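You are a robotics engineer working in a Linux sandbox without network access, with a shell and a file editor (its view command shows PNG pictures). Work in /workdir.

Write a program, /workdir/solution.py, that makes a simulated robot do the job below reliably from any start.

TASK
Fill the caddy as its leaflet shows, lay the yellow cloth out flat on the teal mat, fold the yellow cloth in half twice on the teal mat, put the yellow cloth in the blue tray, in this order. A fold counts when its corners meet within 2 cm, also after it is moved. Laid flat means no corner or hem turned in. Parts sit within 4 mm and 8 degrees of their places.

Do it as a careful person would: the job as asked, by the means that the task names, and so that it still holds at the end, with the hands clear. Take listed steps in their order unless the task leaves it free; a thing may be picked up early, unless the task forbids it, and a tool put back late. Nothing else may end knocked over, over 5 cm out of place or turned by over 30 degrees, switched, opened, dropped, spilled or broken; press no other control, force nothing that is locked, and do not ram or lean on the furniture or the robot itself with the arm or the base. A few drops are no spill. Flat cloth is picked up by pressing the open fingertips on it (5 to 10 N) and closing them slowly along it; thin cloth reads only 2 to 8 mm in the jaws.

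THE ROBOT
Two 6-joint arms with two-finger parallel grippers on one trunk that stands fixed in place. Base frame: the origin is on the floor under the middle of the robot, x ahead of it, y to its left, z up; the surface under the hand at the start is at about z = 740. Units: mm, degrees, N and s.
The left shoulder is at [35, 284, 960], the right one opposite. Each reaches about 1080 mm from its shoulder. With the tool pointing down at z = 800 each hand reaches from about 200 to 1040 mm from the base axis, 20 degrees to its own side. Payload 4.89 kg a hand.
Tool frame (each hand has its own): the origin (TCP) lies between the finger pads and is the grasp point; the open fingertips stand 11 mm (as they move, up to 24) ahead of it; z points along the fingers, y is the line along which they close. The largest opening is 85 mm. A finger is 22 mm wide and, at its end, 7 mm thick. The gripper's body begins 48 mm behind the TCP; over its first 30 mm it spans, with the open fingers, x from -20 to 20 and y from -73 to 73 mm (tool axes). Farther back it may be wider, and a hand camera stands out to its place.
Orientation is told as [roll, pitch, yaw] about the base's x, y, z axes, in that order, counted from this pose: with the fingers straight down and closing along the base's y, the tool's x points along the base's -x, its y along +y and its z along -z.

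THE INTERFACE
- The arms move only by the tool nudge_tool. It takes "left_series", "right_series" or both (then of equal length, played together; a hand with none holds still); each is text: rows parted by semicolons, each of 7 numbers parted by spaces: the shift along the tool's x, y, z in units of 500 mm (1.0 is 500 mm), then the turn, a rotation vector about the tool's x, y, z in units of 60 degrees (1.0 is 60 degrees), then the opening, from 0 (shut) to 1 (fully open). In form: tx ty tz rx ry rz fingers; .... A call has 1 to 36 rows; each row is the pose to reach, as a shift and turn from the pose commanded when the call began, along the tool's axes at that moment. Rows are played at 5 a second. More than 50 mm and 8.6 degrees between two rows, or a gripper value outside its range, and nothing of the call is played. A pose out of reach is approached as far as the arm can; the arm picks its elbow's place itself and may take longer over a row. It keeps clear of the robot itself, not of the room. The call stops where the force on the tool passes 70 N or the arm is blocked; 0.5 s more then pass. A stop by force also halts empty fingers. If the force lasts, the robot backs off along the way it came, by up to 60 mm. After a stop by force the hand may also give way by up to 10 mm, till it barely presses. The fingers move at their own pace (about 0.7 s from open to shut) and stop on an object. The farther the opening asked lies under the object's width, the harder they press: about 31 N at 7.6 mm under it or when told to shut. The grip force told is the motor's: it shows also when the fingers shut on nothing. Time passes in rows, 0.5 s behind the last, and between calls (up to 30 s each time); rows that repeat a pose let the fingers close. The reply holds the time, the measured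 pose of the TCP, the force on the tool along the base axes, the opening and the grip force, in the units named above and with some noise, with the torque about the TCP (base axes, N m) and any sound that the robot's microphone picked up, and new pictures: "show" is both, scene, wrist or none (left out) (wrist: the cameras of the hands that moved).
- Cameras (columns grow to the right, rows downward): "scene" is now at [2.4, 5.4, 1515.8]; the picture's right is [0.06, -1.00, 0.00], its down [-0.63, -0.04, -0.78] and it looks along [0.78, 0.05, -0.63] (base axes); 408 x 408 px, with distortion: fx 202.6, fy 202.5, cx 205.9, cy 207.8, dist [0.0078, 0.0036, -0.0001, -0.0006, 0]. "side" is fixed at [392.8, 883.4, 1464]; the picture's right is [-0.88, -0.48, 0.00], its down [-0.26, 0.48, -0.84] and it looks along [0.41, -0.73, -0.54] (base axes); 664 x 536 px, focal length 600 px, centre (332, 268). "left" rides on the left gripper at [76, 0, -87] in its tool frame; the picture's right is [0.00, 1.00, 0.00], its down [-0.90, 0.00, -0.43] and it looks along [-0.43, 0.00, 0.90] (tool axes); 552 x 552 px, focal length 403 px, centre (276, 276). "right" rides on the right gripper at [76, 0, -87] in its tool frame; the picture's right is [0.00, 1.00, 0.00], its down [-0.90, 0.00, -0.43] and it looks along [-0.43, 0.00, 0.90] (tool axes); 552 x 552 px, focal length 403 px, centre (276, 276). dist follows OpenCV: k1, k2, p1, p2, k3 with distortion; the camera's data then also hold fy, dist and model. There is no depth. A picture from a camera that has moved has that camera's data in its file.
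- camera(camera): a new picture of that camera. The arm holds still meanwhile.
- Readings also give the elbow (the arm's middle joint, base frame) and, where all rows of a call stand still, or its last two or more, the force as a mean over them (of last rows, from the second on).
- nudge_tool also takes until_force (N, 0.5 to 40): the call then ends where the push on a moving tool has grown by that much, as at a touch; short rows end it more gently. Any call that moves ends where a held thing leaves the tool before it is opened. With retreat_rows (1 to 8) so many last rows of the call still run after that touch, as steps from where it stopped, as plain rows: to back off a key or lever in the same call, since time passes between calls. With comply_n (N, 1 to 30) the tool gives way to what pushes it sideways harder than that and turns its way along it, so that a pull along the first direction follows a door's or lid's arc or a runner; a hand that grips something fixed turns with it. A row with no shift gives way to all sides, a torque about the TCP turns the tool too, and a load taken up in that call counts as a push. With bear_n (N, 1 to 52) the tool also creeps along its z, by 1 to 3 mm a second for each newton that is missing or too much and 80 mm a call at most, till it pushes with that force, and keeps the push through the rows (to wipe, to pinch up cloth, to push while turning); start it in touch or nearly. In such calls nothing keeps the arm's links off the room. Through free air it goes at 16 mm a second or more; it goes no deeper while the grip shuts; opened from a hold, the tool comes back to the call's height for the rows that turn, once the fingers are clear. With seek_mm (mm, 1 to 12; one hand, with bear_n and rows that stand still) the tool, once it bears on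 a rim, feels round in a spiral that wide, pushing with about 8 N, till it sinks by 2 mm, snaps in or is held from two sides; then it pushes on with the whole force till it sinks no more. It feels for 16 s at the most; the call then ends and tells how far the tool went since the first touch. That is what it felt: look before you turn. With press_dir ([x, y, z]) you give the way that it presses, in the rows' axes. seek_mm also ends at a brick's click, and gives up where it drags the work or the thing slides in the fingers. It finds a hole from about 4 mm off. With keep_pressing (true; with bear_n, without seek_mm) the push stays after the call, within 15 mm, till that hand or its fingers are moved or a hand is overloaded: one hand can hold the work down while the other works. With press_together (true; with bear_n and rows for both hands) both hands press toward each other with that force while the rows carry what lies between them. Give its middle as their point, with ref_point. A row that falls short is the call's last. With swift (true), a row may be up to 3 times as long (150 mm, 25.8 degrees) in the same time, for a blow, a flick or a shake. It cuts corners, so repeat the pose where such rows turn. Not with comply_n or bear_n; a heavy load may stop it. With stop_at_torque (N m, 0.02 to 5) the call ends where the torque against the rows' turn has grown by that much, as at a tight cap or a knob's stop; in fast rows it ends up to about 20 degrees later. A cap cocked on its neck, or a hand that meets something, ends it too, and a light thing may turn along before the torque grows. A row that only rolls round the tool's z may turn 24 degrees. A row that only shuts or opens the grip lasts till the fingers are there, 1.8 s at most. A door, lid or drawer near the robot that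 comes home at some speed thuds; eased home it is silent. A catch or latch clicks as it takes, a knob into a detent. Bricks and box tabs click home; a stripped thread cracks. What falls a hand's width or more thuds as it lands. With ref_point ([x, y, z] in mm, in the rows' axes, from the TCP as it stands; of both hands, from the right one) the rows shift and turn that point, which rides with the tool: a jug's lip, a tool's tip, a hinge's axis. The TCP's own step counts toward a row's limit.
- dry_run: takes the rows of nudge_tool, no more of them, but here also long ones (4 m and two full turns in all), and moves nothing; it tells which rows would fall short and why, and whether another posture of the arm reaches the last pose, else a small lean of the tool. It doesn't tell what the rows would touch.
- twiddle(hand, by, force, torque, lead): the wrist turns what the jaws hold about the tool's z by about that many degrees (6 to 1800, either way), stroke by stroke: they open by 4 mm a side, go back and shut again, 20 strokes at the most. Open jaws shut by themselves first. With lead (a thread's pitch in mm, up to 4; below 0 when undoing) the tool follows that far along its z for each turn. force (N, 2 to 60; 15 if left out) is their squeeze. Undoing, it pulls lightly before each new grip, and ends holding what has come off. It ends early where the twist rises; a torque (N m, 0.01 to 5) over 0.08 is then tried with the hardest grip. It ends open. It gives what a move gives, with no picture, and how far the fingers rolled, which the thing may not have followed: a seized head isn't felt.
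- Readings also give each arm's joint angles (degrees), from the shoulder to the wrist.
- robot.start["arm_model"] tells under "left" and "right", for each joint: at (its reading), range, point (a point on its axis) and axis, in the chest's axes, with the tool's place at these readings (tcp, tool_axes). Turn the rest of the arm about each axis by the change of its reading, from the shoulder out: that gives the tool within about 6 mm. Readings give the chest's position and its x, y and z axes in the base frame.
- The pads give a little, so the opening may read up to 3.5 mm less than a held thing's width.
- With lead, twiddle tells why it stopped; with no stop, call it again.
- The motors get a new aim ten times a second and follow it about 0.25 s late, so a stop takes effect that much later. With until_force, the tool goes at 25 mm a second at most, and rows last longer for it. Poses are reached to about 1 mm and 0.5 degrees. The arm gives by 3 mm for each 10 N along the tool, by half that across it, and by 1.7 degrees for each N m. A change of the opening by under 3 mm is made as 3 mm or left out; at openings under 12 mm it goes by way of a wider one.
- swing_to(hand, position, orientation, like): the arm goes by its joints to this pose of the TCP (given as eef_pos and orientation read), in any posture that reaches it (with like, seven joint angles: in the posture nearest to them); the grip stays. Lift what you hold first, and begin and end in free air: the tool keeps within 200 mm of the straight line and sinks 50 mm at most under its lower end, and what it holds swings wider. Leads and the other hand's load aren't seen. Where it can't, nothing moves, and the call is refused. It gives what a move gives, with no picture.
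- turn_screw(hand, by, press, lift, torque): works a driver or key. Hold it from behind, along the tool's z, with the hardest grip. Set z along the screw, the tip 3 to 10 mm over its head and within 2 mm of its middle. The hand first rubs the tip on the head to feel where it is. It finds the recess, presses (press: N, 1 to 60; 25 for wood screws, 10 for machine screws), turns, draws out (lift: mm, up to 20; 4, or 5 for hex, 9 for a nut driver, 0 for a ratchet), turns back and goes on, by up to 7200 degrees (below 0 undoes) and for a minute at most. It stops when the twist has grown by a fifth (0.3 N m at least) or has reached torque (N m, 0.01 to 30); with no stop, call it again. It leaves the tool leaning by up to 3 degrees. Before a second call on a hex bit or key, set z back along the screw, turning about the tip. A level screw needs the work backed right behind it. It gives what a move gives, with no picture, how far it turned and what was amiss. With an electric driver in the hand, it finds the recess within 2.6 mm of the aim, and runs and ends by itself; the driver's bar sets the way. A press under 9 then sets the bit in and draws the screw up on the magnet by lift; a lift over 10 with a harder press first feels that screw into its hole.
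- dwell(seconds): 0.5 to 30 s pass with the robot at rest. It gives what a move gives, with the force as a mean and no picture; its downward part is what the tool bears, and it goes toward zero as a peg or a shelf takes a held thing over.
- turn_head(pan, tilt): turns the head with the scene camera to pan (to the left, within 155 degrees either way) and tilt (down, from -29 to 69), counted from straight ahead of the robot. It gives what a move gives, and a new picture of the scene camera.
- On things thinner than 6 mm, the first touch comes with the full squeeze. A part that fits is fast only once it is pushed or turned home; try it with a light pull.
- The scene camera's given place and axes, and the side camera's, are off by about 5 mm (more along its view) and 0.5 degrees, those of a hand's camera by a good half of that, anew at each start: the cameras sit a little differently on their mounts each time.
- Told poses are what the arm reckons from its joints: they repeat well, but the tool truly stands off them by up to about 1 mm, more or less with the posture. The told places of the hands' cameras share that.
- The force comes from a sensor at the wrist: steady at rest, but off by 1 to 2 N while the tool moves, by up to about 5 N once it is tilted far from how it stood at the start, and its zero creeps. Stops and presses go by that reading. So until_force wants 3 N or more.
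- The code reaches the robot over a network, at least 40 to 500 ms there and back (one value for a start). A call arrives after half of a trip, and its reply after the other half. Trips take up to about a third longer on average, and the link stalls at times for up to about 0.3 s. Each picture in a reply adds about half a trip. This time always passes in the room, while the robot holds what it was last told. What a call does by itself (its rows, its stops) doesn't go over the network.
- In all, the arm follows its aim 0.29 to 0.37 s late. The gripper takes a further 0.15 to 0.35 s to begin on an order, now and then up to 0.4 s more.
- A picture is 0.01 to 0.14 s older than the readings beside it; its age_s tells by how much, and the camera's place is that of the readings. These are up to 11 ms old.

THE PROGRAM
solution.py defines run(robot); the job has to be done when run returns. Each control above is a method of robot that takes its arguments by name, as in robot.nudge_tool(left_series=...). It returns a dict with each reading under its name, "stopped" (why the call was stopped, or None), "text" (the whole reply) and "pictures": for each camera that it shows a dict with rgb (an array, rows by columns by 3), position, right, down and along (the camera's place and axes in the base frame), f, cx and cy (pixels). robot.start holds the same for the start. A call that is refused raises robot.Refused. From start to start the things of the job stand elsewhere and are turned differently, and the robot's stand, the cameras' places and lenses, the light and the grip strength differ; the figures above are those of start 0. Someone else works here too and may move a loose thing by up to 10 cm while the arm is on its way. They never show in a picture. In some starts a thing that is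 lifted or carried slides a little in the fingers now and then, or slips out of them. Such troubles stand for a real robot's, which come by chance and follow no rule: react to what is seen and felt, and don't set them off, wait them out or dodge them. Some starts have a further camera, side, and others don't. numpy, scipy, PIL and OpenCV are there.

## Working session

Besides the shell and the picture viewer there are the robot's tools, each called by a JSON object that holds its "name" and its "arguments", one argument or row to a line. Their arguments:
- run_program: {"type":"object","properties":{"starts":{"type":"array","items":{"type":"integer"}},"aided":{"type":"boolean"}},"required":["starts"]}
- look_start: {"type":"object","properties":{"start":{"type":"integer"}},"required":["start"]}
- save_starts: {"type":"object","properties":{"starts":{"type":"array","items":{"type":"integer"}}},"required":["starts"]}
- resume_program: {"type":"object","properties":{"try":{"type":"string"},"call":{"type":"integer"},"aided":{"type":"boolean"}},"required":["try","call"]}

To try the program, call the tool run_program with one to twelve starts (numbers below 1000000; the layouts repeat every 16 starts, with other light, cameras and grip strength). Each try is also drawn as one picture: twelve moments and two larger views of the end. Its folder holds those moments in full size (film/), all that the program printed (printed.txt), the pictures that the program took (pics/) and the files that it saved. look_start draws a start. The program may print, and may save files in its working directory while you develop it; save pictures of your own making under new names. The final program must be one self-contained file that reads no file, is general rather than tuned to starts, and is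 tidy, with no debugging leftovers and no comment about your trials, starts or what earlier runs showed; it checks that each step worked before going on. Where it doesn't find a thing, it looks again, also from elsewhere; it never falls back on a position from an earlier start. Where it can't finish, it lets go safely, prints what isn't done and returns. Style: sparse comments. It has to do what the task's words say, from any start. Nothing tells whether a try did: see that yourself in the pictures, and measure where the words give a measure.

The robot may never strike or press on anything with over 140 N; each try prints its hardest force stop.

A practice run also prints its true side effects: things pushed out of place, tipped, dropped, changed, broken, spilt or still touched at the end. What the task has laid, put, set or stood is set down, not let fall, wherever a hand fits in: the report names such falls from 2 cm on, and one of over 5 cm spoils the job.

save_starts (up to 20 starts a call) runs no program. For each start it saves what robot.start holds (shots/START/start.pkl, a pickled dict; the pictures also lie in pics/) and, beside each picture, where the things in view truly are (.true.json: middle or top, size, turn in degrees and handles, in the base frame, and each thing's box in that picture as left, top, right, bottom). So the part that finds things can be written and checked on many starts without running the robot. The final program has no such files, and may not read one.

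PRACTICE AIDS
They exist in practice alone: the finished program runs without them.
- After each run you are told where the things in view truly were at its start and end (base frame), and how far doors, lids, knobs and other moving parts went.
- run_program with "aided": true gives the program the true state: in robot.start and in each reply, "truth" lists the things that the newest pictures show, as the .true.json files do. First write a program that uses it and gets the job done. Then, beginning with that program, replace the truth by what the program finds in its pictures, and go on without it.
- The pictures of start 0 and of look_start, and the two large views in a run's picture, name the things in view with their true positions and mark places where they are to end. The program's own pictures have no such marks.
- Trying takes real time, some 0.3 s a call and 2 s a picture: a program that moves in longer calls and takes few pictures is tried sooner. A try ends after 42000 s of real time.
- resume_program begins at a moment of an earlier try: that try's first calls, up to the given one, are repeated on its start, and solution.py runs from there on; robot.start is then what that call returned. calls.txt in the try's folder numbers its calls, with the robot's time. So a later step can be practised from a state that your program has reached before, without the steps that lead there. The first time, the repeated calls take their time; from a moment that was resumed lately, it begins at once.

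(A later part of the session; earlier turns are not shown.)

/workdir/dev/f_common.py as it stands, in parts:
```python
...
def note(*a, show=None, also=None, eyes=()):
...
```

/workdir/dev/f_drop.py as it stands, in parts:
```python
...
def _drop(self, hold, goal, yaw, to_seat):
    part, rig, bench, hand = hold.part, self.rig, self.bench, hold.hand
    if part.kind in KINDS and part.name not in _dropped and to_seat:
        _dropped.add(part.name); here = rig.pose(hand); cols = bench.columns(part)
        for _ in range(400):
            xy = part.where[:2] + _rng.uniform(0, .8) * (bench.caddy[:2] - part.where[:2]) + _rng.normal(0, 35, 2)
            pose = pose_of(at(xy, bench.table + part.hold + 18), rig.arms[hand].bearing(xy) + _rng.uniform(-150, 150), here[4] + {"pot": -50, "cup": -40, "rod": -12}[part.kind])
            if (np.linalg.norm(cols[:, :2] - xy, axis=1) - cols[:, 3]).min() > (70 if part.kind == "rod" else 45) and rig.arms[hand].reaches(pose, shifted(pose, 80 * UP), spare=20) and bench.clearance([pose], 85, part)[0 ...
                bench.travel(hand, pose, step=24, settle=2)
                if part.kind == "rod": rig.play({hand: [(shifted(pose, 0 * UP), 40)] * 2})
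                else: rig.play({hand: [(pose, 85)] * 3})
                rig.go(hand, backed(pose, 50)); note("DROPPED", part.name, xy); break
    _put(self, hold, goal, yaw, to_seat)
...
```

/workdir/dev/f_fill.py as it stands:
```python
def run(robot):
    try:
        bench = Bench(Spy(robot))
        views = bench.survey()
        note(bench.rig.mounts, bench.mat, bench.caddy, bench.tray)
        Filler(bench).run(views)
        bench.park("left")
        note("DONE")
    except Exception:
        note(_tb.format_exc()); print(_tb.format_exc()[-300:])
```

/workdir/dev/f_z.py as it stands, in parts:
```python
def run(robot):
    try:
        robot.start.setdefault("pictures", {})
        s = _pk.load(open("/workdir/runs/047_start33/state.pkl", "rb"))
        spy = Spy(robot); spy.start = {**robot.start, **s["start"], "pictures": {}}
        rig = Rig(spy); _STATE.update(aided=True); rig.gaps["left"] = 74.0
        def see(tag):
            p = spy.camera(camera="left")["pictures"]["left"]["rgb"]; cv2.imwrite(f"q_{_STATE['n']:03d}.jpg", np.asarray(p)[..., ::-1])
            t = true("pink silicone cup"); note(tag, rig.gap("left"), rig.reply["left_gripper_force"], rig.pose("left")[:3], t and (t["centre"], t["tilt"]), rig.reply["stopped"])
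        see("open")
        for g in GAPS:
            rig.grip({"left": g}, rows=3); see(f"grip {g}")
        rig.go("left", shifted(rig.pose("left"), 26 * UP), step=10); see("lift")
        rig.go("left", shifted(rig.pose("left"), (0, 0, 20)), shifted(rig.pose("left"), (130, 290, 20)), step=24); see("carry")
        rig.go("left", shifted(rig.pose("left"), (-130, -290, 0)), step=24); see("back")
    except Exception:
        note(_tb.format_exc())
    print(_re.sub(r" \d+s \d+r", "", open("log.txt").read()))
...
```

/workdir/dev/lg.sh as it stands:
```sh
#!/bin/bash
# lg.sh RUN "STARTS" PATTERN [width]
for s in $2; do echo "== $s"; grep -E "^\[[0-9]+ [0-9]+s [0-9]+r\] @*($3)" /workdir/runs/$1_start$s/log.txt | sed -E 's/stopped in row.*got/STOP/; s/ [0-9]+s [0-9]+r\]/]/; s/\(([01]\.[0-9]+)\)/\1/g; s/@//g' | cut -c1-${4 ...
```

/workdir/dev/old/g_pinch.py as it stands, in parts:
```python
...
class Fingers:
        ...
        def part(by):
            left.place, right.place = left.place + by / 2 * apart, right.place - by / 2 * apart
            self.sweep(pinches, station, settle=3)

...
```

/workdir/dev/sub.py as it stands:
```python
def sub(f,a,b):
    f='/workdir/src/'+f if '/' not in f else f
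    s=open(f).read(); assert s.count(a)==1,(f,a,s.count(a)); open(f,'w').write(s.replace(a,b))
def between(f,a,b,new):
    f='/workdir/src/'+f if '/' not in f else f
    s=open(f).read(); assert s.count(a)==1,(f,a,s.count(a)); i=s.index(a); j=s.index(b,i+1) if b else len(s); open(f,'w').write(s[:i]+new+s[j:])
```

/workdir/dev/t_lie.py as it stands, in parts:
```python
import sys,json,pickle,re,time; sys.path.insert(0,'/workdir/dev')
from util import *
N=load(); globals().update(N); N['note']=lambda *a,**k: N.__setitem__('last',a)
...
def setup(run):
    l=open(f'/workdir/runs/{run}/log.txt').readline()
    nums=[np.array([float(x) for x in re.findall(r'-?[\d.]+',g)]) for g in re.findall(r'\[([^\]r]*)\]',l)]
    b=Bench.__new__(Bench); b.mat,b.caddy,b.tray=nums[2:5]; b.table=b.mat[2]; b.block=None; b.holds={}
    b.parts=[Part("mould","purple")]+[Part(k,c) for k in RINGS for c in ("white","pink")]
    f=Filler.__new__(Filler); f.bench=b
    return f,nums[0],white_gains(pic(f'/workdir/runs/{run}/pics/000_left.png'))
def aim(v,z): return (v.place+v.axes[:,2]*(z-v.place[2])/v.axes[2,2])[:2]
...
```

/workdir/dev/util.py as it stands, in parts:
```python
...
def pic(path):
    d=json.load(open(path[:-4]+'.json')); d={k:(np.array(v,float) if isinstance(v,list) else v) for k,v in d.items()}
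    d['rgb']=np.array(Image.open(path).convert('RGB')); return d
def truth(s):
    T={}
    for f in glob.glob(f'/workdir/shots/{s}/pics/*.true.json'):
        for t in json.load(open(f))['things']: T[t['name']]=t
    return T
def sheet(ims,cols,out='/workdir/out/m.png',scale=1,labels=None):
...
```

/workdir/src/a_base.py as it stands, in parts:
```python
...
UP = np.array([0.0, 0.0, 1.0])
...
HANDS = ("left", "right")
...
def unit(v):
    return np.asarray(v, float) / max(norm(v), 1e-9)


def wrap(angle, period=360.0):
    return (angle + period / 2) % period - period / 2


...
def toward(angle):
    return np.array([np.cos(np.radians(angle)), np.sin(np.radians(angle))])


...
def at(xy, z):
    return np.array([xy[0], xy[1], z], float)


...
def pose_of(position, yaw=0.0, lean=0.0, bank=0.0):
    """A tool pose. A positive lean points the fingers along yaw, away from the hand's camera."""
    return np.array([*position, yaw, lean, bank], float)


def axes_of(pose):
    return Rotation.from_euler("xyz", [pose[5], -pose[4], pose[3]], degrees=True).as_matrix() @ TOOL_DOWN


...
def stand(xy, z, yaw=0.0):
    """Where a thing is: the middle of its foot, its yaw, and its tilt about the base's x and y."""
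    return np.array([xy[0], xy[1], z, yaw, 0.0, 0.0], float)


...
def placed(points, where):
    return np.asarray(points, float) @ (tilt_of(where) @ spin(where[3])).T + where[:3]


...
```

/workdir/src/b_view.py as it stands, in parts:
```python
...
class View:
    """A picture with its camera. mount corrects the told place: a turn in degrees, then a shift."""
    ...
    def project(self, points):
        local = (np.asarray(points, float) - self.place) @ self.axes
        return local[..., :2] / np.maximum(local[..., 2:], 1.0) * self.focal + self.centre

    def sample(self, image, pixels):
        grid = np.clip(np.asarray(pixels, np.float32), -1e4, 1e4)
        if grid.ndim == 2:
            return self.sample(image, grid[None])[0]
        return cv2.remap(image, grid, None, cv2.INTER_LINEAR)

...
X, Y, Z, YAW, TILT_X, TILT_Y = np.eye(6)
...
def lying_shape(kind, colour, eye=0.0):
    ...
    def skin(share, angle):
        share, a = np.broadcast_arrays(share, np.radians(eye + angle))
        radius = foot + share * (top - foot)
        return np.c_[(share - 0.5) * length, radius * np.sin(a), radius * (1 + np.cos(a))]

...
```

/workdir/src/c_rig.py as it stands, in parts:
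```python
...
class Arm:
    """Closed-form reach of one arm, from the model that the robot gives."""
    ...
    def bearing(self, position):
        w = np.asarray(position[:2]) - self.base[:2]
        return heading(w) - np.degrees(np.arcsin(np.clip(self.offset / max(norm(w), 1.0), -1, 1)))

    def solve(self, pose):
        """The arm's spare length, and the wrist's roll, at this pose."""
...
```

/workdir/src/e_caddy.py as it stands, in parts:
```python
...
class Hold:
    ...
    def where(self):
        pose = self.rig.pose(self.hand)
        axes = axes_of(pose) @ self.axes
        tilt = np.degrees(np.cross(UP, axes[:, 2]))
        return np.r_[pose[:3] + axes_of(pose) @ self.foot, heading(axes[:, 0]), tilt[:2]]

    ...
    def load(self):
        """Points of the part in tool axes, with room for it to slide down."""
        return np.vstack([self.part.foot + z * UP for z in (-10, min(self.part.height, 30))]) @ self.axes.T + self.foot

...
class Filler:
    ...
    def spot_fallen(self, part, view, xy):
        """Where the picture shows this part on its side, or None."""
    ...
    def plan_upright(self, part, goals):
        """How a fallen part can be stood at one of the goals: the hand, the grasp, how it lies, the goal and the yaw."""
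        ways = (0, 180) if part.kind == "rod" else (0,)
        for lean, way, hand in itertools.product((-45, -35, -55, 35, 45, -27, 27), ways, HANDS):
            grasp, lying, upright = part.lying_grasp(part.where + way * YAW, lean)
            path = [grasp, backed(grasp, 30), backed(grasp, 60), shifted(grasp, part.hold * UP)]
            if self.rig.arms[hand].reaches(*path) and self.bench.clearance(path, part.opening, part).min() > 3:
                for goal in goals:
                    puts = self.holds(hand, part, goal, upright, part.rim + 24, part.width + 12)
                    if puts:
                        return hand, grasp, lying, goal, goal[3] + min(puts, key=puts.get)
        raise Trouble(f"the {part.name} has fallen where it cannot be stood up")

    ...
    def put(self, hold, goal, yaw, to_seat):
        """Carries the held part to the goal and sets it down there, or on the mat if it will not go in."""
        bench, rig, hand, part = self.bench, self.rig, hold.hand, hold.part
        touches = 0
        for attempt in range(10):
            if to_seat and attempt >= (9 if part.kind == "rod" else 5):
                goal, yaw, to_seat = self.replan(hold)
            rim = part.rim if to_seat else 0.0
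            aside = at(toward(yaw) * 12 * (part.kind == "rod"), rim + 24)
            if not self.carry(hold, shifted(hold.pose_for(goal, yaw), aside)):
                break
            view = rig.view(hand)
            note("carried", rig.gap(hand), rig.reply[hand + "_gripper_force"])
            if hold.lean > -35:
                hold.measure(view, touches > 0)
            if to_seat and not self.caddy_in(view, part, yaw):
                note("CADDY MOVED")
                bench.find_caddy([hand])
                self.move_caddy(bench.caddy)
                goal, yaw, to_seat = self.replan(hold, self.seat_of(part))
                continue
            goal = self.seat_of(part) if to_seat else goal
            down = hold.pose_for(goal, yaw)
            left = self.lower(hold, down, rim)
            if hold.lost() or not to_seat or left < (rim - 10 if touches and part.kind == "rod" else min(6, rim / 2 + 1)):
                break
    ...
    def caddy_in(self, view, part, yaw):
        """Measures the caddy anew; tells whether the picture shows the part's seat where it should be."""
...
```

View /workdir/out/m2.png

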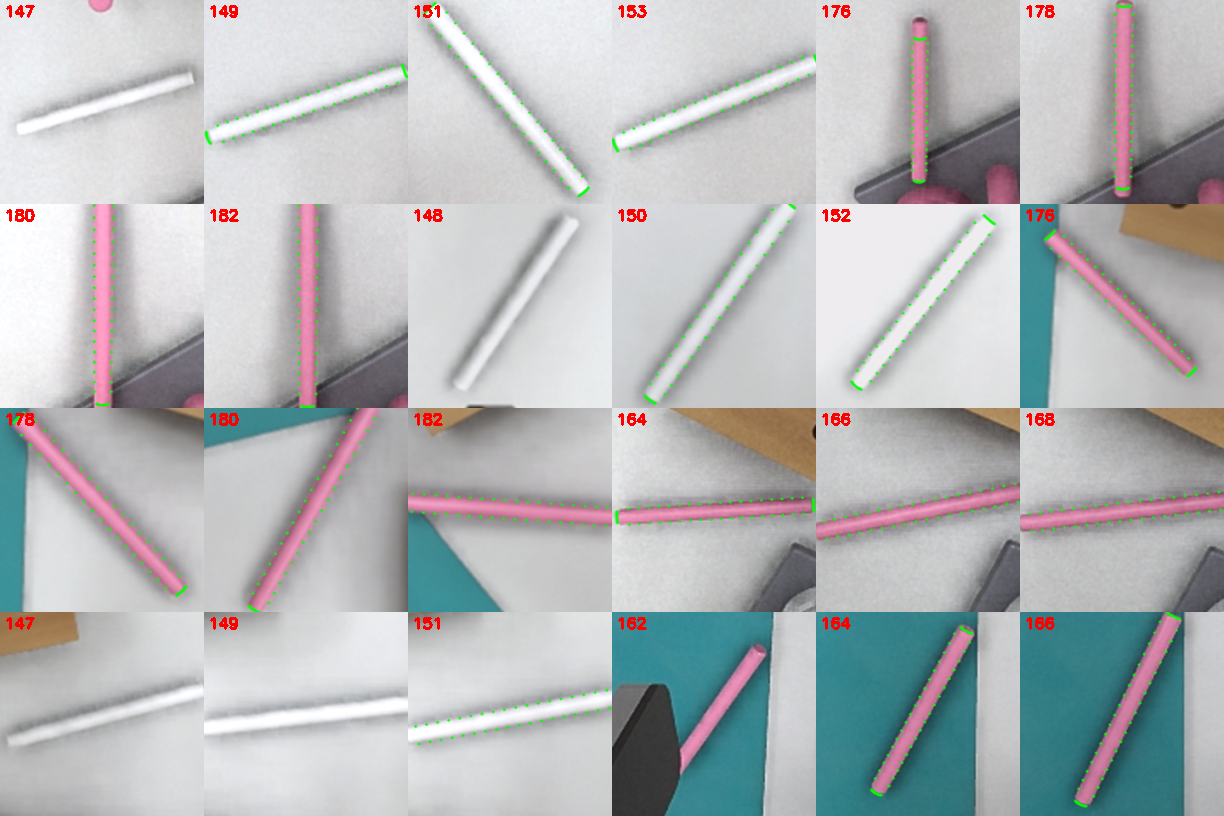

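```bash
cd /workdir && PYTHONPATH=dev python3 - <<'E'
from sub import *
sub('src/b_view.py',"return np.c_[(share - 0.5) * length, radius * np.sin(a), radius * (1 + np.cos(a))]","return np.c_[(share - 0.5) * length, (radius - 0.5) * np.sin(a), radius + (radius - 0.5) * np.cos(a)]")
E
cat > dev/t_lie4.py <<'E'
from t_lie import *
TOP={('0','white'):293,('0','pink'):185,('5','white'):167,('5','pink'):48,('7','pink'):107,('10','white'):291,('13','pink'):332}
ims=[];lab=[]
for run in sys.argv[1:]:
    f,m,g=setup(run); a=sorted(glob.glob(f'/workdir/runs/{run}/pics/*_left.png'))[1:]
    R=[r for r in map(json.loads,open(f'/workdir/runs/{run}/truth.jsonl')) if r['name']=='camera' and 'left' in r['cam']]; cnt={}
    for path,r in zip(a,R):
        for t in r.get('truth',[]):
            if 70<t.get('tilt',0)<110 and t['centre'][2]<775 and r['cam']['left'][2]>1000 and 'stirring' in t['name']:
                cnt[t['name']]=cnt.get(t['name'],0)+1
                if cnt[t['name']]>4: continue
                p=next(p for p in f.bench.parts if t['name'].startswith(p.colour) and p.kind in t['name']); v=View(pic(path),g,m,85)
                w=f.spot_fallen(p,v,np.array(t['centre'][:2])+20)
                if w is None: print(run[-7:],r['n'],p.name,None); continue
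                if abs(wrap(w[3]-TOP[run.split('start')[1],p.colour]))>90: w=w+180*YAW
                # bulge of each end, from the picture in a band along the rod
                out=[]
                for way in (0,180):
                    ww=w+way*YAW; xs=np.arange(48,62,.25); ys=np.arange(-6,6.1,.25)
                    P=np.dstack([*np.meshgrid(xs,ys),np.full((len(ys),len(xs)),4.5)]); im=v.sample(v.rgb,v.project(placed(P,ww)))
                    ims.append(cv2.resize(im.clip(0,255).astype(np.uint8),None,fx=1.6,fy=1.6)); lab.append('T' if way==0 else 'F')
                print(run[-7:],r['n'],p.name,round(N['last'][1][0],2))
sheet(ims,12,labels=lab)
E
cd dev; python3 t_lie4.py 050_start0 050_start5 050_start7 050_start10 050_start13 | tr '\n' ';'
```

```text
_start0 147 white rod 1.38;_start0 149 white rod 1.22;_start0 151 white rod 1.41;_start0 153 white rod 1.38;_start0 176 pink rod 1.23;_start0 178 pink rod 1.21;_start0 180 pink rod 1.18;_start0 182 pink rod 1.18;_start5 148 white rod 1.12;_start5 150 white rod 1.41;_start5 152 white rod 1.39;_start5 176 pink rod 1.38;_start5 178 pink rod 1.39;_start5 180 pink rod 1.38;_start5 182 pink rod 1.38;_start7 164 pink rod 1.39;_start7 166 pink rod 1.38;_start7 168 pink rod 1.39;start10 147 white rod 1.4;start10 149 white rod 1.41;start10 151 white rod 1.41;start13 162 pink rod None;start13 164 pink rod 1.4;start13 166 pink rod 1.41;
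```

View /workdir/out/m.png

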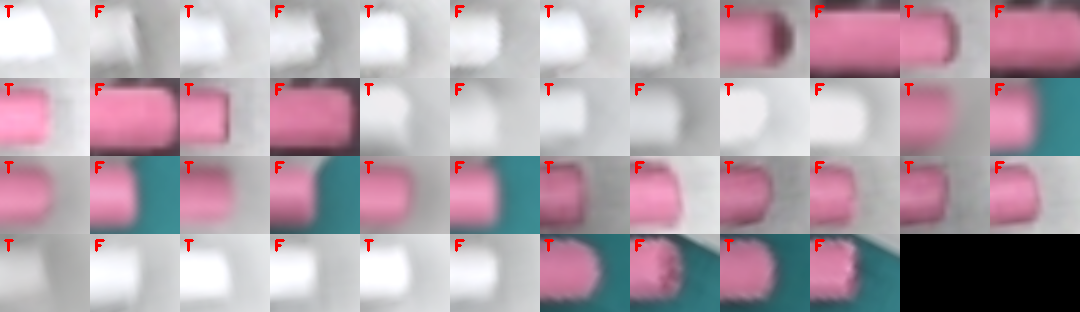

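```bash
cd /workdir && PYTHONPATH=dev python3 - <<'E'
from sub import *
f='src/e_caddy.py'
sub(f,'''        ways = (0, 180) if part.kind == "rod" else (0,)
        for lean, way, hand in itertools.product((-45, -35, -55, 35, 45, -27, 27), ways, HANDS):
''','''        ways = [0]
        if part.kind == "rod":
            # Its ends look alike; most likely its top fell away from the block.
            ways = sorted((0, 180), key=lambda way: toward(part.where[3] + way) @ (self.bench.block - part.where)[:2])
        for way, lean, hand in itertools.product(ways, (-45, -35, -55, 45, 35, -27, 27), HANDS):
''')
sub(f,"        touches = 0\n        for attempt","        touches, sought = 0, False\n        for attempt")
sub(f,'''            if to_seat and not self.caddy_in(view, part, yaw):
                note("CADDY MOVED")
''','''            if to_seat and not self.caddy_in(view, part, yaw) and not sought:
                note("CADDY MOVED")
                sought = True
''')
sub('dev/f_drop.py','{"pot": -50, "cup": -40, "rod": -12}','{"pot": -72, "cup": -68, "rod": -12}')
sub('dev/f_drop.py','here[4] + {','{')
sub('dev/f_drop.py','bench.table + part.hold + 18','bench.table + (part.hold + 18 if part.kind == "rod" else 52)')
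sub('dev/f_drop.py','xy[0] > 700','xy[0] > 680')
E
dev/build.sh dev/f_common.py dev/f_drop.py dev/f_fill.py
cat > dev/t_neg.py <<'E'
from t_lie import *
import random; random.seed(int(sys.argv[1])); hits=0; n=0
for run in sys.argv[2:]:
    f,m,g=setup(run); a=sorted(glob.glob(f'/workdir/runs/{run}/pics/*_left.png'))[1:]
    R=[r for r in map(json.loads,open(f'/workdir/runs/{run}/truth.jsonl')) if r['name']=='camera' and 'left' in r['cam']]; known={}
    for path,r in zip(a,R):
        known.update({t['name']:t for t in r.get('truth',[])})
        if r['cam']['left'][2]<1000 or random.random()<.5 or any(t.get('tilt',0)>20 and 'cloth' not in k and 'leaflet' not in k for k,t in known.items()): continue
        v=View(pic(path),g,m,85)
        for p in f.bench.parts:
            t=next((t for k,t in known.items() if p.kind in k and 'block' not in k and (k.startswith(p.colour) or p.kind=='mould')),None); p.where=t and stand(t['centre'],742,t['yaw'])
        if 'rod block' in known: f.bench.block=stand(known['rod block']['centre'],740,known['rod block']['yaw'])
        for p in f.bench.parts[1:]:
            w=f.spot_fallen(p,v,aim(v,740)); n+=1
            if w is not None: hits+=1; print(run,path[-12:],p.name,w[:4],p.where is not None and p.where[:2],round(N['last'][1][0],2))
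print(hits,'of',n)
E
cd dev; nproc; (timeout 500 python3 t_neg.py 1 049_start38 049_start41 & timeout 500 python3 t_neg.py 2 050_start2 & timeout 500 python3 t_neg.py 3 050_start13 049_start35 & wait)
```

```text
2167 solution.py
2
0 of 42
050_start2 069_left.png pink pot [854.  -29.2 742.9 256.5] [854. -30.] 1.05
1 of 48
0 of 72
```

{"name": "run_program", "arguments": {
  "starts": [1,4,8,11,14,9],
  "aided": true
}}

```text
start 1: the program ran to its end; ended at 222 s after 110 calls; force stops 2, the hardest at 723 N; side effects: pressed on pour bench with the arm or base; picture: runs/051_start1/film.png
truly, at the start (base frame, mm): pouring caddy middle [867.0, 452.0, 762.0], turned -172.0 degrees; three-well mould middle [768.0, 32.0, 750.0], turned -7.0 degrees; pink silicone cup middle [750.0, 111.0, 773.0], turned 74.0 degrees; pink mica pot middle [704.0, -55.0, 762.0], turned 145.0 degrees; pink stirring rod middle [663.0, 392.0, 800.0], turned -19.0 degrees; white silicone cup middle [860.0, 281.0, 773.0], turned 78.0 degrees; white mica pot middle [760.0, 190.0, 762.0], turned -24.0 degrees; white stirring rod middle [681.0, 445.0, 800.0], turned -19.0 degrees; yellow cloth middle [964.0, -273.0, 759.0], its own corners [[906.0, -261.0, 741.0], [949.0, -367.0, 741.0], [938.0, -366.0, 764.0], [1051.0, -158.0, 741.0]], 28% lying open; teal mat top [820.0, 100.0, 742.0], turned -90.0 degrees; pour tray top [730.0, -235.0, 744.0], turned -90.0 degrees; blue tray middle [730.0, -235.0, 751.0], turned -90.0 degrees; rod block middle [672.0, 418.0, 757.0], turned -109.0 degrees
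truly, at the end (base frame, mm): pouring caddy middle [867.0, 452.0, 762.0], turned -172.0 degrees; three-well mould middle [860.0, 498.0, 760.0], turned -172.0 degrees; pink silicone cup middle [846.0, 92.0, 767.0], turned 91.0 degrees; pink mica pot middle [945.0, 510.0, 772.0], turned -167.0 degrees; pink stirring rod middle [663.0, 392.0, 800.0], turned -19.0 degrees; white silicone cup middle [995.0, 328.0, 765.0], turned -146.0 degrees; white mica pot middle [775.0, 486.0, 772.0], turned 24.0 degrees; white stirring rod middle [681.0, 445.0, 800.0], turned -19.0 degrees; yellow cloth middle [964.0, -273.0, 759.0], its own corners [[906.0, -261.0, 741.0], [949.0, -367.0, 741.0], [938.0, -366.0, 764.0], [1051.0, -158.0, 741.0]], 28% lying open; teal mat top [820.0, 100.0, 742.0], turned -90.0 degrees; pour tray top [730.0, -235.0, 744.0], turned -90.0 degrees; caddy leaflet middle [1137.0, 391.0, 873.0], turned -98.0 degrees; rod block middle [672.0, 418.0, 757.0], turned -109.0 degrees; blue tray middle [730.0, -235.0, 751.0], turned -90.0 degrees
                    ~~~~~~~~~~~~~~~~~^^^^^^^^^^^^^^^^^^^^^^^^^^^^^^^^^^^^^^^^^^^^^^^^^^^^^^^^^^^^^^^
  File "solution.py", line 1097, in plan_upright
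    raise Trouble(f"the {part.name} has fallen where it cannot be stood up")
<run_path>.Trouble: the white cup has fallen where it cannot be stood up

start 4: the program ran to its end; ended at 388 s after 169 calls; force stops 0; side effects: none; picture: runs/051_start4/film.png
truly, at the start (base frame, mm): pouring caddy middle [876.0, 397.0, 762.0], turned -30.0 degrees; three-well mould middle [870.0, 27.0, 750.0], turned 90.0 degrees; pink silicone cup middle [750.0, 107.0, 773.0], turned -6.0 degrees; pink mica pot middle [736.0, -65.0, 762.0], turned 111.0 degrees; pink stirring rod middle [673.0, 272.0, 800.0], turned 5.0 degrees; white silicone cup middle [656.0, 150.0, 773.0], turned -59.0 degrees; white mica pot middle [900.0, 182.0, 762.0], turned 57.0 degrees; white stirring rod middle [669.0, 328.0, 800.0], turned 5.0 degrees; yellow cloth middle [992.0, -373.0, 761.0], its own corners [[938.0, -397.0, 747.0], [1024.0, -474.0, 755.0], [1074.0, -416.0, 786.0], [963.0, -240.0, 741.0]], 25% lying open; teal mat top [820.0, 0.0, 742.0], turned -90.0 degrees; pour tray top [730.0, -335.0, 744.0], turned -90.0 degrees; rod block middle [671.0, 300.0, 757.0], turned -85.0 degrees; blue tray middle [730.0, -335.0, 751.0], turned -90.0 degrees
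truly, at the end (base frame, mm): pouring caddy middle [876.0, 397.0, 762.0], turned -30.0 degrees; three-well mould middle [853.0, 356.0, 760.0], turned -31.0 degrees; pink silicone cup middle [830.0, 472.0, 783.0], turned -78.0 degrees; pink mica pot middle [778.0, 399.0, 772.0], turned 140.0 degrees; pink stirring rod middle [881.0, 452.0, 807.0], turned -61.0 degrees; white silicone cup middle [965.0, 394.0, 783.0], turned -40.0 degrees; white mica pot middle [926.0, 312.0, 772.0], turned 67.0 degrees; white stirring rod middle [922.0, 428.0, 807.0], turned -89.0 degrees; yellow cloth middle [992.0, -373.0, 761.0], its own corners [[938.0, -397.0, 747.0], [1024.0, -474.0, 755.0], [1074.0, -416.0, 786.0], [963.0, -240.0, 741.0]], 25% lying open; teal mat top [820.0, 0.0, 742.0], turned -90.0 degrees; pour tray top [730.0, -335.0, 744.0], turned -90.0 degrees; rod block middle [679.0, 343.0, 757.0], turned -93.0 degrees; blue tray middle [730.0, -335.0, 751.0], turned -90.0 degrees

start 8: the program ran to its end; ended at 169 s after 83 calls; force stops 4, the hardest at 378 N; side effects: pressed on pour bench with the arm or base; picture: runs/051_start8/film.png
truly, at the start (base frame, mm): pouring caddy middle [869.0, 429.0, 762.0], turned 25.0 degrees; three-well mould middle [798.0, 189.0, 750.0], turned 57.0 degrees; pink silicone cup middle [678.0, 8.0, 773.0], turned -138.0 degrees; pink mica pot middle [901.0, 15.0, 762.0], turned -165.0 degrees; pink stirring rod middle [659.0, 371.0, 800.0], turned -9.0 degrees; white silicone cup middle [646.0, 181.0, 773.0], turned 12.0 degrees; white mica pot middle [792.0, 15.0, 762.0], turned 128.0 degrees; white stirring rod middle [667.0, 426.0, 800.0], turned -9.0 degrees; yellow cloth middle [955.0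, -251.0, 757.0], its own corners [[892.0, -263.0, 741.0], [957.0, -366.0, 741.0], [973.0, -349.0, 762.0], [1005.0, -122.0, 742.0]], 31% lying open; teal mat top [820.0, 50.0, 742.0], turned -90.0 degrees; pour tray top [730.0, -285.0, 744.0], turned -90.0 degrees; rod block middle [663.0, 398.0, 757.0], turned -99.0 degrees; blue tray middle [730.0, -285.0, 751.0], turned -90.0 degrees
truly, at the end (base frame, mm): pouring caddy middle [868.0, 431.0, 762.0], turned 25.0 degrees; three-well mould middle [888.0, 389.0, 760.0], turned 24.0 degrees; pink silicone cup middle [679.0, 8.0, 773.0], turned -140.0 degrees; pink mica pot middle [809.0, 353.0, 772.0], turned -122.0 degrees; pink stirring rod middle [658.0, 377.0, 800.0], turned -11.0 degrees; white silicone cup middle [997.0, 324.0, 765.0], turned 44.0 degrees; white mica pot middle [965.0, 424.0, 772.0], turned 153.0 degrees; white stirring rod middle [668.0, 429.0, 800.0], turned -9.0 degrees; yellow cloth middle [955.0, -251.0, 757.0], its own corners [[892.0, -263.0, 741.0], [957.0, -366.0, 741.0], [973.0, -349.0, 762.0], [1005.0, -122.0, 742.0]], 31% lying open; teal mat top [820.0, 50.0, 742.0], turned -90.0 degrees; pour tray top [730.0, -285.0, 744.0], turned -90.0 degrees; caddy leaflet middle [1150.0, 284.0, 873.0], turned -87.0 degrees; blue tray middle [730.0, -285.0, 751.0], turned -90.0 degrees; rod block middle [663.0, 402.0, 757.0], turned -99.0 degrees
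                    ~~~~~~~~~~~~~~~~~^^^^^^^^^^^^^^^^^^^^^^^^^^^^^^^^^^^^^^^^^^^^^^^^^^^^^^^^^^^^^^^
  File "solution.py", line 1097, in plan_upright
    raise Trouble(f"the {part.name} has fallen where it cannot be stood up")
<run_path>.Trouble: the white cup has fallen where it cannot be stood up

start 11: the program ran to its end; ended at 538 s after 233 calls; force stops 0; side effects: none; picture: runs/051_start11/film.png
truly, at the start (base frame, mm): pouring caddy middle [874.0, 144.0, 762.0], turned 143.0 degrees; three-well mould middle [943.0, -182.0, 750.0], turned -42.0 degrees; pink silicone cup middle [784.0, -338.0, 773.0], turned 67.0 degrees; pink mica pot middle [784.0, -256.0, 762.0], turned 27.0 degrees; pink stirring rod middle [630.0, 22.0, 800.0], turned -5.0 degrees; white silicone cup middle [872.0, -64.0, 773.0], turned 111.0 degrees; white mica pot middle [771.0, -146.0, 762.0], turned 103.0 degrees; white stirring rod middle [635.0, 78.0, 800.0], turned -5.0 degrees; yellow cloth middle [1008.0, -530.0, 767.0], its own corners [[928.0, -543.0, 749.0], [989.0, -647.0, 748.0], [1004.0, -607.0, 780.0], [997.0, -400.0, 741.0]], 21% lying open; teal mat top [820.0, -200.0, 742.0], turned -90.0 degrees; pour tray top [730.0, -535.0, 744.0], turned -90.0 degrees; rod block middle [633.0, 50.0, 757.0], turned -95.0 degrees; blue tray middle [730.0, -535.0, 751.0], turned -90.0 degrees
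truly, at the end (base frame, mm): pouring caddy middle [874.0, 144.0, 762.0], turned 143.0 degrees; three-well mould middle [902.0, 181.0, 760.0], turned 144.0 degrees; pink silicone cup middle [911.0, 64.0, 783.0], turned 63.0 degrees; pink mica pot middle [971.0, 130.0, 772.0], turned -12.0 degrees; pink stirring rod middle [862.0, 89.0, 807.0], turned 31.0 degrees; white silicone cup middle [786.0, 157.0, 783.0], turned 132.0 degrees; white mica pot middle [832.0, 233.0, 772.0], turned 127.0 degrees; white stirring rod middle [824.0, 119.0, 807.0], turned 28.0 degrees; yellow cloth middle [1008.0, -530.0, 767.0], its own corners [[928.0, -543.0, 749.0], [989.0, -647.0, 748.0], [1004.0, -607.0, 780.0], [997.0, -400.0, 741.0]], 21% lying open; teal mat top [820.0, -200.0, 742.0], turned -90.0 degrees; pour tray top [730.0, -535.0, 744.0], turned -90.0 degrees; rod block middle [633.0, 50.0, 757.0], turned -95.0 degrees; caddy leaflet middle [1164.0, 37.0, 873.0], turned -89.0 degrees

start 14: the program ran to its end; ended at 390 s after 185 calls; force stops 0; side effects: none; picture: runs/051_start14/film.png
truly, at the start (base frame, mm): pouring caddy middle [852.0, 527.0, 762.0], turned -167.0 degrees; three-well mould middle [892.0, 170.0, 750.0], turned 21.0 degrees; pink silicone cup middle [903.0, 333.0, 773.0], turned 5.0 degrees; pink mica pot middle [736.0, 61.0, 762.0], turned -141.0 degrees; pink stirring rod middle [666.0, 520.0, 800.0], turned -9.0 degrees; white silicone cup middle [732.0, 235.0, 773.0], turned -31.0 degrees; white mica pot middle [846.0, 250.0, 762.0], turned 179.0 degrees; white stirring rod middle [674.0, 576.0, 800.0], turned -9.0 degrees; yellow cloth middle [996.0, -112.0, 762.0], its own corners [[936.0, -151.0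, 743.0], [1026.0, -217.0, 753.0], [964.0, -186.0, 774.0], [970.0, 19.0, 748.0]], 21% lying open; teal mat top [820.0, 200.0, 742.0], turned -90.0 degrees; pour tray top [730.0, -135.0, 744.0], turned -90.0 degrees; rod block middle [670.0, 548.0, 757.0], turned -99.0 degrees; blue tray middle [730.0, -135.0, 751.0], turned -90.0 degrees
truly, at the end (base frame, mm): pouring caddy middle [852.0, 527.0, 762.0], turned -167.0 degrees; three-well mould middle [842.0, 572.0, 760.0], turned -167.0 degrees; pink silicone cup middle [938.0, 503.0, 783.0], turned 48.0 degrees; pink mica pot middle [926.0, 592.0, 772.0], turned -98.0 degrees; pink stirring rod middle [887.0, 483.0, 807.0], turned 24.0 degrees; white silicone cup middle [786.0, 468.0, 783.0], turned -50.0 degrees; white mica pot middle [758.0, 554.0, 772.0], turned -128.0 degrees; white stirring rod middle [840.0, 474.0, 807.0], turned 8.0 degrees; yellow cloth middle [996.0, -112.0, 762.0], its own corners [[936.0, -151.0, 743.0], [1026.0, -217.0, 753.0], [964.0, -186.0, 774.0], [970.0, 19.0, 748.0]], 21% lying open; teal mat top [820.0, 200.0, 742.0], turned -90.0 degrees; pour tray top [730.0, -135.0, 744.0], turned -90.0 degrees; rod block middle [670.0, 548.0, 757.0], turned -99.0 degrees; blue tray middle [730.0, -135.0, 751.0], turned -90.0 degrees

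start 9: the program ran to its end; ended at 284 s after 116 calls; force stops 2, the hardest at 268 N; side effects: pressed on pour bench with the arm or base; picture: runs/051_start9/film.png
truly, at the start (base frame, mm): pouring caddy middle [871.0, 410.0, 762.0], turned 151.0 degrees; three-well mould middle [885.0, -43.0, 750.0], turned -154.0 degrees; pink silicone cup middle [823.0, 49.0, 773.0], turned -89.0 degrees; pink mica pot middle [836.0, 208.0, 762.0], turned -71.0 degrees; pink stirring rod middle [677.0, 318.0, 800.0], turned 17.0 degrees; white silicone cup middle [763.0, -40.0, 773.0], turned -80.0 degrees; white mica pot middle [896.0, 91.0, 762.0], turned 126.0 degrees; white stirring rod middle [661.0, 372.0, 800.0], turned 17.0 degrees; yellow cloth middle [960.0, -227.0, 759.0], its own corners [[908.0, -252.0, 744.0], [992.0, -316.0, 742.0], [963.0, -274.0, 775.0], [976.0, -96.0, 741.0]], 27% lying open; teal mat top [820.0, 100.0, 742.0], turned -90.0 degrees; pour tray top [730.0, -235.0, 744.0], turned -90.0 degrees; rod block middle [669.0, 345.0, 757.0], turned -73.0 degrees; blue tray middle [730.0, -235.0, 751.0], turned -90.0 degrees
truly, at the end (base frame, mm): pouring caddy middle [880.0, 418.0, 762.0], turned 157.0 degrees; three-well mould middle [898.0, 461.0, 760.0], turned 157.0 degrees; pink silicone cup middle [1025.0, 471.0, 771.0], turned -148.0 degrees; pink mica pot middle [978.0, 429.0, 772.0], turned -50.0 degrees; pink stirring rod middle [690.0, 351.0, 800.0], turned 36.0 degrees; white silicone cup middle [791.0, 409.0, 783.0], turned -45.0 degrees; white mica pot middle [819.0, 495.0, 772.0], turned 143.0 degrees; white stirring rod middle [665.0, 401.0, 800.0], turned 36.0 degrees; yellow cloth middle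 [960.0, -227.0, 759.0], its own corners [[908.0, -252.0, 744.0], [992.0, -316.0, 742.0], [963.0, -274.0, 775.0], [976.0, -96.0, 741.0]], 27% lying open; teal mat top [820.0, 100.0, 742.0], turned -90.0 degrees; pour tray top [730.0, -235.0, 744.0], turned -90.0 degrees; caddy leaflet middle [1138.0, 476.0, 873.0], turned -87.0 degrees; rod block middle [676.0, 373.0, 757.0], turned -63.0 degrees; blue tray middle [730.0, -235.0, 751.0], turned -90.0 degrees
                     ~~~~~~~~~~~~~~~~~^^^^^^^^^^^^^^^^^^^^^^^^^^^^^^^^^^^^^^^^^^^^^^^^^^^^^^^^^^^^^^^
  File "solution.py", line 1097, in plan_upright
    raise Trouble(f"the {part.name} has fallen where it cannot be stood up")
<run_path>.Trouble: the pink cup has fallen where it cannot be stood up
```

```bash
cd /workdir && python3 - <<'E'
import json,re
for s in (1,8,9):
    L=[l for l in open(f'runs/051_start{s}/log.txt') if l.startswith('[')]
    for r in map(json.loads,open(f'runs/051_start{s}/truth.jsonl')):
        if r['stopped'] and 'held thing' not in r['stopped'] and 'as much as was asked' not in r['stopped']:
            nxt=next((l for l in L if int(l[1:].split()[0])>=r['n']),'')
            print(s,r['n'],r['left_eef_pos'],r['left_orientation'],r['stopped'][:90],'| next log:',nxt[:45].strip())
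E
bash dev/lg.sh 051 "1 4 8 9 11 14" 'DROPPED|found|bring up' 90 | tr -d '\n' | sed 's/== /\n== /g; s/\[[0-9]*\] DROPPED/\n  DROP/g; s/| //g; s/found [a-z]* [a-z]* //g' | cut -c1-300
```

```text
1 101 [980.5, 389.2, 853.2] [78.7, 48.1, -19.3] stopped in row 2 (left hand): the force on the tool passed its limit at 723 N (the reading | next log: [102 211s 185r] DROPPED white cup [902.1 297.
1 102 [971.2, 359.5, 800.8] [79.1, 46.3, -20.2] stopped in row 2 (left hand): the force on the tool passed its limit at 137 N (the reading | next log: [102 211s 185r] DROPPED white cup [902.1 297.
1 103 [969.9, 365.1, 819.3] [82.1, 27.0, -17.3] stopped in row 1 (left hand): the arm was blocked (forearm on something outside); the comm | next log: [106 214s 190r] astray (0.6, None) |
1 105 [968.8, 365.5, 826.1] [82.7, 20.1, -16.8] stopped in row 1 (left hand): the arm was blocked (forearm on something outside); the comm | next log: [106 214s 190r] astray (0.6, None) |
8 74 [876.3, 286.5, 892.9] [85.8, 49.7, -34.6] stopped in row 3 (left hand): the force on the tool passed its limit at 339 N (the reading | next log: [75 156s 137r] DROPPED white cup [725.8 273.8
8 75 [945.3, 363.4, 879.9] [52.9, 56.6, -60.5] stopped in row 1 (left hand): the force on the tool passed its limit at 378 N (the reading | next log: [75 156s 137r] DROPPED white cup [725.8 273.8
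8 76 [978.8, 415.2, 850.1] [81.8, 30.0, -13.9] stopped in row 1 (left hand): the force on the tool passed its limit at 214 N (the reading | next log: [79 160s 143r] astray (0.6, None) |
8 78 [977.3, 417.2, 863.0] [82.7, 23.1, -13.3] stopped in row 3 (left hand): the force on the tool passed its limit at 118 N (the reading | next log: [79 160s 143r] astray (0.6, None) |
9 74 [693.4, -0.2, 806.8] [-0.8, 68.3, 125.6] stopped in row 2 (left hand): the arm was blocked (forearm on something outside); the comm | next log: [75 176s 147r] DROPPED white cup [699.6 -1.9]
9 98 [864.3, 267.8, 763.9] [24.4, 67.2, -88.1] stopped in row 2 (left hand): the force on the tool passed its limit at 190 N (the reading | next log: [99 239s 203r] DROPPED pink cup [849.2 253.3]
9 99 [972.2, 365.0, 817.2] [81.6, 30.8, -17.2] stopped in row 1 (left hand): the force on the tool passed its limit at 268 N (the reading | next log: [99 239s 203r] DROPPED pink cup [849.2 253.3]
9 100 [971.3, 369.9, 831.3] [82.5, 25.0, -16.6] stopped in row 2 (left hand): the arm was blocked (forearm on something outside); the comm | next log: [100 241s 204r] stopped stopped in row 2 (lef

== 1[31] False [860.6 281.5 742.4 0 ] 
  DROP white cup [902.1 297.4] [108] True [994.5 328.8 740.4 310 ] [110] True [994.4 329.1 740.4 310.2] 
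== 4[29] False [901.3 181.1 742.8 0 ] 
  DROP pink cup [849.8 231.2] [96] True [880.3 201.7 740.8 227.2] [100] True [879.6 200.7 742.8 225.6] [100] bring up pink cup left [861.6 182.3 774.6 225.6 -45 0 ] [690.5 -89.4 742.8] 330.0 
  DROP white rod [689.2 508.1] [140] True [700.5 464.3 740.8 105.8] [142] True [700.3 464.4 740.8 105 ] [142] bring up white rod left [689 506.9 766.4 105 -45 0 ] [922.2 427.4 752.8] 639.34 
== 8
  DROP white cup [725.8 273.8] [81] True [996.4 325.6 740.3 311.2] [83] True [996 325.9 740.3 311.2] 
== 9
  DROP white cup [699.6 -1.9] [77] False [801.5 -73.2 741.7 0 ] 
  DROP pink cup [849.2 253.3] [110] True [1029.6 469.3 739.7 116.1] [116] True [1029.8 469.4 739.7 116.6] 
== 11[77] True [837.5 -142.8 742 318.4] [79] True [837 -141.4 742 315.7] [79] bring up pink pot right [847.5 -151.7 769 495.7 27 0 ] [690.3 -89.6 742 ] 320.0 
  DROP white cup [808.7 -1.4] [122] True [831.8 4.7 740 246.1] [124] True [832.5 5.2 740 247.6] [124] bring up white cup right [822.7 -18.6 771.8 247.6 -45 0 ] [690.3 -89.6 742 ] 20.0 
  DROP pink cup [782.6 -223.9] [163] True [801.4 -205.5 742 263 ] [165] True [802.1 -205.5 742 264.3] [165] bring up pink cup right [799.6 -231.1 773.8 264.3 -45 0 ] [690.3 -89.6 742 ] 20.0 
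  DROP pink rod [769.3 10.3] [217] True [751.9 71.1 740 109 ] [219] True [751.6 71.7 740 109 ] [219] bring up pink rod right [766 30 765.5 289 -45 0 ] [863.3 89.8 752 ] 403.31 
== 14
  DROP white cup [806.1 312.7] [81] True [821.4 325.5 741.9 272.3] [83] True [821.8 325.8 741.9 272.2] [83] bring up white cup left [822.7 300.1 773.7 272.2 -45 0 ] [690.3 69.3 741.9] 340.0 
  DROP pink cup [848.2 278.1] [118] True [836.9 293.5 741.9 261.6] [120] True [836.7 293.5 741.9 261.3] [120] bring up pink cup left [832.9 268.1 773.7 261.3 -45 0 ] [690.3 69.3 741.9] 340.0 
  DROP white rod [738.8 676.5] [157] True [696.4 687.6 739.9 166.9] [159] True [696.8 687.5 739.9 166.9] [159] bring up white rod left [653.9 697.4 765.4 166.9 -45 0 ] [840 473.6 751.9] 412.59 
```

```bash
cd /workdir && python3 - <<'E'
import json,sys,pickle
sys.path.insert(0,'dev'); from util import *
N=load(); globals().update(N); np.set_printoptions(precision=0,suppress=True)
st=pickle.load(open('runs/047_start33/state.pkl','rb'))['start']; arm=Arm(st,'left'); print(arm.tool,arm.wrist,arm.offset,arm.length,st['arm_model']['left']['range'])
def info(r,h='left'):
    o=r[h+'_orientation']; p=pose_of(r[h+'_eef_pos'],o[2],-o[1],o[0]); a=axes_of(p); arm=Arm(st,h)
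    c=p[:3]-arm.tool*a[:,2]; out=at(toward(arm.bearing(c)),0); ac=np.cross(UP,out); link=unit(np.cross(a[:,2],ac))
    return p, round((c-arm.wrist*link)[2]-740), round(np.degrees(np.arcsin(a[:,2]@ac))), round(np.degrees(np.arcsin(link[2]))), np.round(arm.solve(p))
for s,ns in ((1,range(98,103)),(8,range(72,76)),(9,list(range(72,76))+list(range(96,100)))):
    R={r['n']:r for r in map(json.loads,open(f'runs/051_start{s}/truth.jsonl'))}
    for n in ns:
        r=R[n]
        if 'left_eef_pos' in r: print(s,n,*info(r),[x[:260] for x in r['say'] if x][:2])
print('lowest wrist joints without a stop')
for s in (4,11,14):
    v=[(info(r,h)[1:4],r['n']) for r in map(json.loads,open(f'runs/051_start{s}/truth.jsonl')) if 'left_eef_pos' in r for h in HANDS]; print(s,sorted(v)[:5])
E
sed -n '100,101p' runs/051_start1/calls.txt
```

```text
241.98728999999997 99.98361000000003 -133.98026 817.019970108006 [[-170.0, 170.0], [-95.0, 112.0], [0.0, 0.0], [2.0, 164.0], [-66.0, 273.0], [-170.0, 170.0], [-175.0, 175.0]]
1 98 [862. 281. 804.  -0.   0.   0.] 306 0 0 [110.   0.] []
1 99 [861. 281. 828.  -0.  -0.   0.] 329 0 0 [107.   0.] []
1 100 [ 902.  298.  800. -102.  -68.    0.] 158 68 -5 [ 60. -85.] ["left hand out of reach, approached as far as the arm can: row 25 (row 25: the arm would meet the robot's body; short by 7.0 mm and 0.0 degrees)"]
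1 101 [980. 389. 853. -19. -48.  79.] 115 82 17 [  1. -66.] ["left hand out of reach, approached as far as the arm can: row 1 (row 1: the arm would meet the robot's body; short by 8.0 mm and 0.0 degrees)", 'the left forearm leant on something, up to 372 N']
1 102 [971. 360. 801. -20. -46.  79.] 69 82 14 [  1. -60.] ['the left forearm leant on something, up to 16 N', 'hardest press of base, trunk or arm so far: 351 N']
8 72 [648. 181. 827. -10.   0.  -0.] 329 0 0 [287.  -0.] []
8 73 [ 726.  274.  792. -107.  -68.    0.] 153 68 -7 [226. -83.] []
8 74 [876. 286. 893. -35. -50.  86.] 66 75 80 [  61. -130.] ['the left forearm leant on something, up to 548 N', 'hardest press of base, trunk or arm so far: 396 N']
8 75 [945. 363. 880. -60. -57.  53.] 152 63 43 [  79. -109.] ['the left forearm leant on something, up to 317 N', 'hardest press of base, trunk or arm so far: 396 N']
9 72 [763. -39. 827. -20.  -0.  -0.] 329 0 0 [80.  4.] []
9 73 [700.  -0. 797. 126. -68.  -1.] 59 -38 62 [295. 161.] ['the left forearm leant on something, up to 62 N', 'hardest press of base, trunk or arm so far: 62 N']
9 74 [693.  -0. 807. 126. -68.  -1.] 68 -38 62 [303. 161.] ['the left forearm leant on something, up to 75 N', 'hardest press of base, trunk or arm so far: 73 N']
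9 75 [672.  36. 810. 126. -68.   0.] 75 -42 60 [341. 159.] ['hardest press of base, trunk or arm so far: 73 N', 'stops so far: 1']
9 96 [824.  50. 827. -20.   0.   0.] 328 0 0 [73. -3.] ['hardest press of base, trunk or arm so far: 73 N', 'stops so far: 1']
9 97 [ 840.  249.  794. -109.  -66.   -0.] 153 66 0 [120. -91.] ["left hand out of reach, approached as far as the arm can: row 23 (row 23: the arm would meet the robot's body; short by 11.0 mm and 4.0 degrees)", 'hardest press of base, trunk or arm so far: 73 N']
9 98 [864. 268. 764. -88. -67.  24.] 78 68 18 [ 112. -100.] ["left hand out of reach, approached as far as the arm can: row 1 (row 1: the arm would meet the robot's body; short by 10.0 mm and 4.0 degrees)", 'hardest press of base, trunk or arm so far: 73 N']
9 99 [972. 365. 817. -17. -31.  82.] 72 82 21 [  1. -52.] ['the left forearm leant on something, up to 542 N', 'hardest press of base, trunk or arm so far: 465 N']
lowest wrist joints without a stop
4 [((67, 44, 60), 89), ((67, 45, 59), 90), ((68, 46, 56), 88), ((164, 40, 24), 104), ((165, 40, 24), 105)]
11 [((157, 37, 27), 128), ((158, 37, 28), 129), ((161, 67, -10), 158), ((161, 68, -11), 159), ((170, 67, -16), 114)]
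14 [((156, -40, 24), 162), ((156, -40, 24), 163), ((179, 66, -22), 114), ((179, 66, -21), 115), ((181, -2, 40), 129)]
100 207.7 s nudge_tool
101 209.8 s nudge_tool
```

```bash
cd /workdir && PYTHONPATH=dev python3 - <<'E'
from sub import *
sub('src/e_caddy.py','(-45, -35, -55, 45, 35, -27, 27)','(-45, -40, -50, 45, 40, 50)')
sub('src/e_caddy.py','''        for way, lean, hand in itertools.product(''','''        # Half of the turn on either side of upright keeps the wrist well off the table.
        for way, lean, hand in itertools.product(''')
E
python3 - <<'E'
import json,sys,pickle,collections,re
sys.path.insert(0,'/workdir/dev'); from util import *
N=load(); globals().update(N); np.set_printoptions(precision=0,suppress=True)
st=pickle.load(open('/workdir/runs/047_start33/state.pkl','rb'))['start']; arms={h:Arm(st,h) for h in HANDS}
low=[];side=[];msgs=collections.Counter()
for d in sorted(glob.glob('/workdir/runs/04[0-7]_start*')):
    try: R=[json.loads(l) for l in open(d+'/truth.jsonl')]
    except: continue
    for r in R:
        for x in r['say']:
            if 'body' in x or 'leant' in x or 'blocked' in x: msgs[d[-11:],re.sub(r'[\d.]+','#',x)[-90:]]+=1
        if 'left_eef_pos' not in r: continue
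        for h in HANDS:
            arm=arms[h]; o=r[h+'_orientation']; p=pose_of(r[h+'_eef_pos'],o[2],-o[1],o[0]); a=axes_of(p)
            c=p[:3]-arm.tool*a[:,2]; ac=np.cross(UP,at(toward(arm.bearing(c)),0)); j=c-arm.wrist*unit(np.cross(a[:,2],ac))
            if j[0]>520: low.append((round(j[2]-740),round(j[0]),d[-11:],r['n']))
            side.append((round(abs(np.degrees(np.arcsin(a[:,2]@ac)))),round(p[4]),d[-11:],r['n']))
print(len(side),sorted(low)[:4],sorted(side)[-4:]); print(msgs)
E
```

```text
27124 [(160, 725, '047_start38', 243), (161, 725, '047_start38', 241), (161, 725, '047_start38', 242), (162, 725, '047_start38', 244)] [(47, 0, '047_start43', 185), (48, 0, '042_start19', 1052), (48, 0, '042_start29', 727), (49, 0, '042_start29', 722)]
Counter()
```

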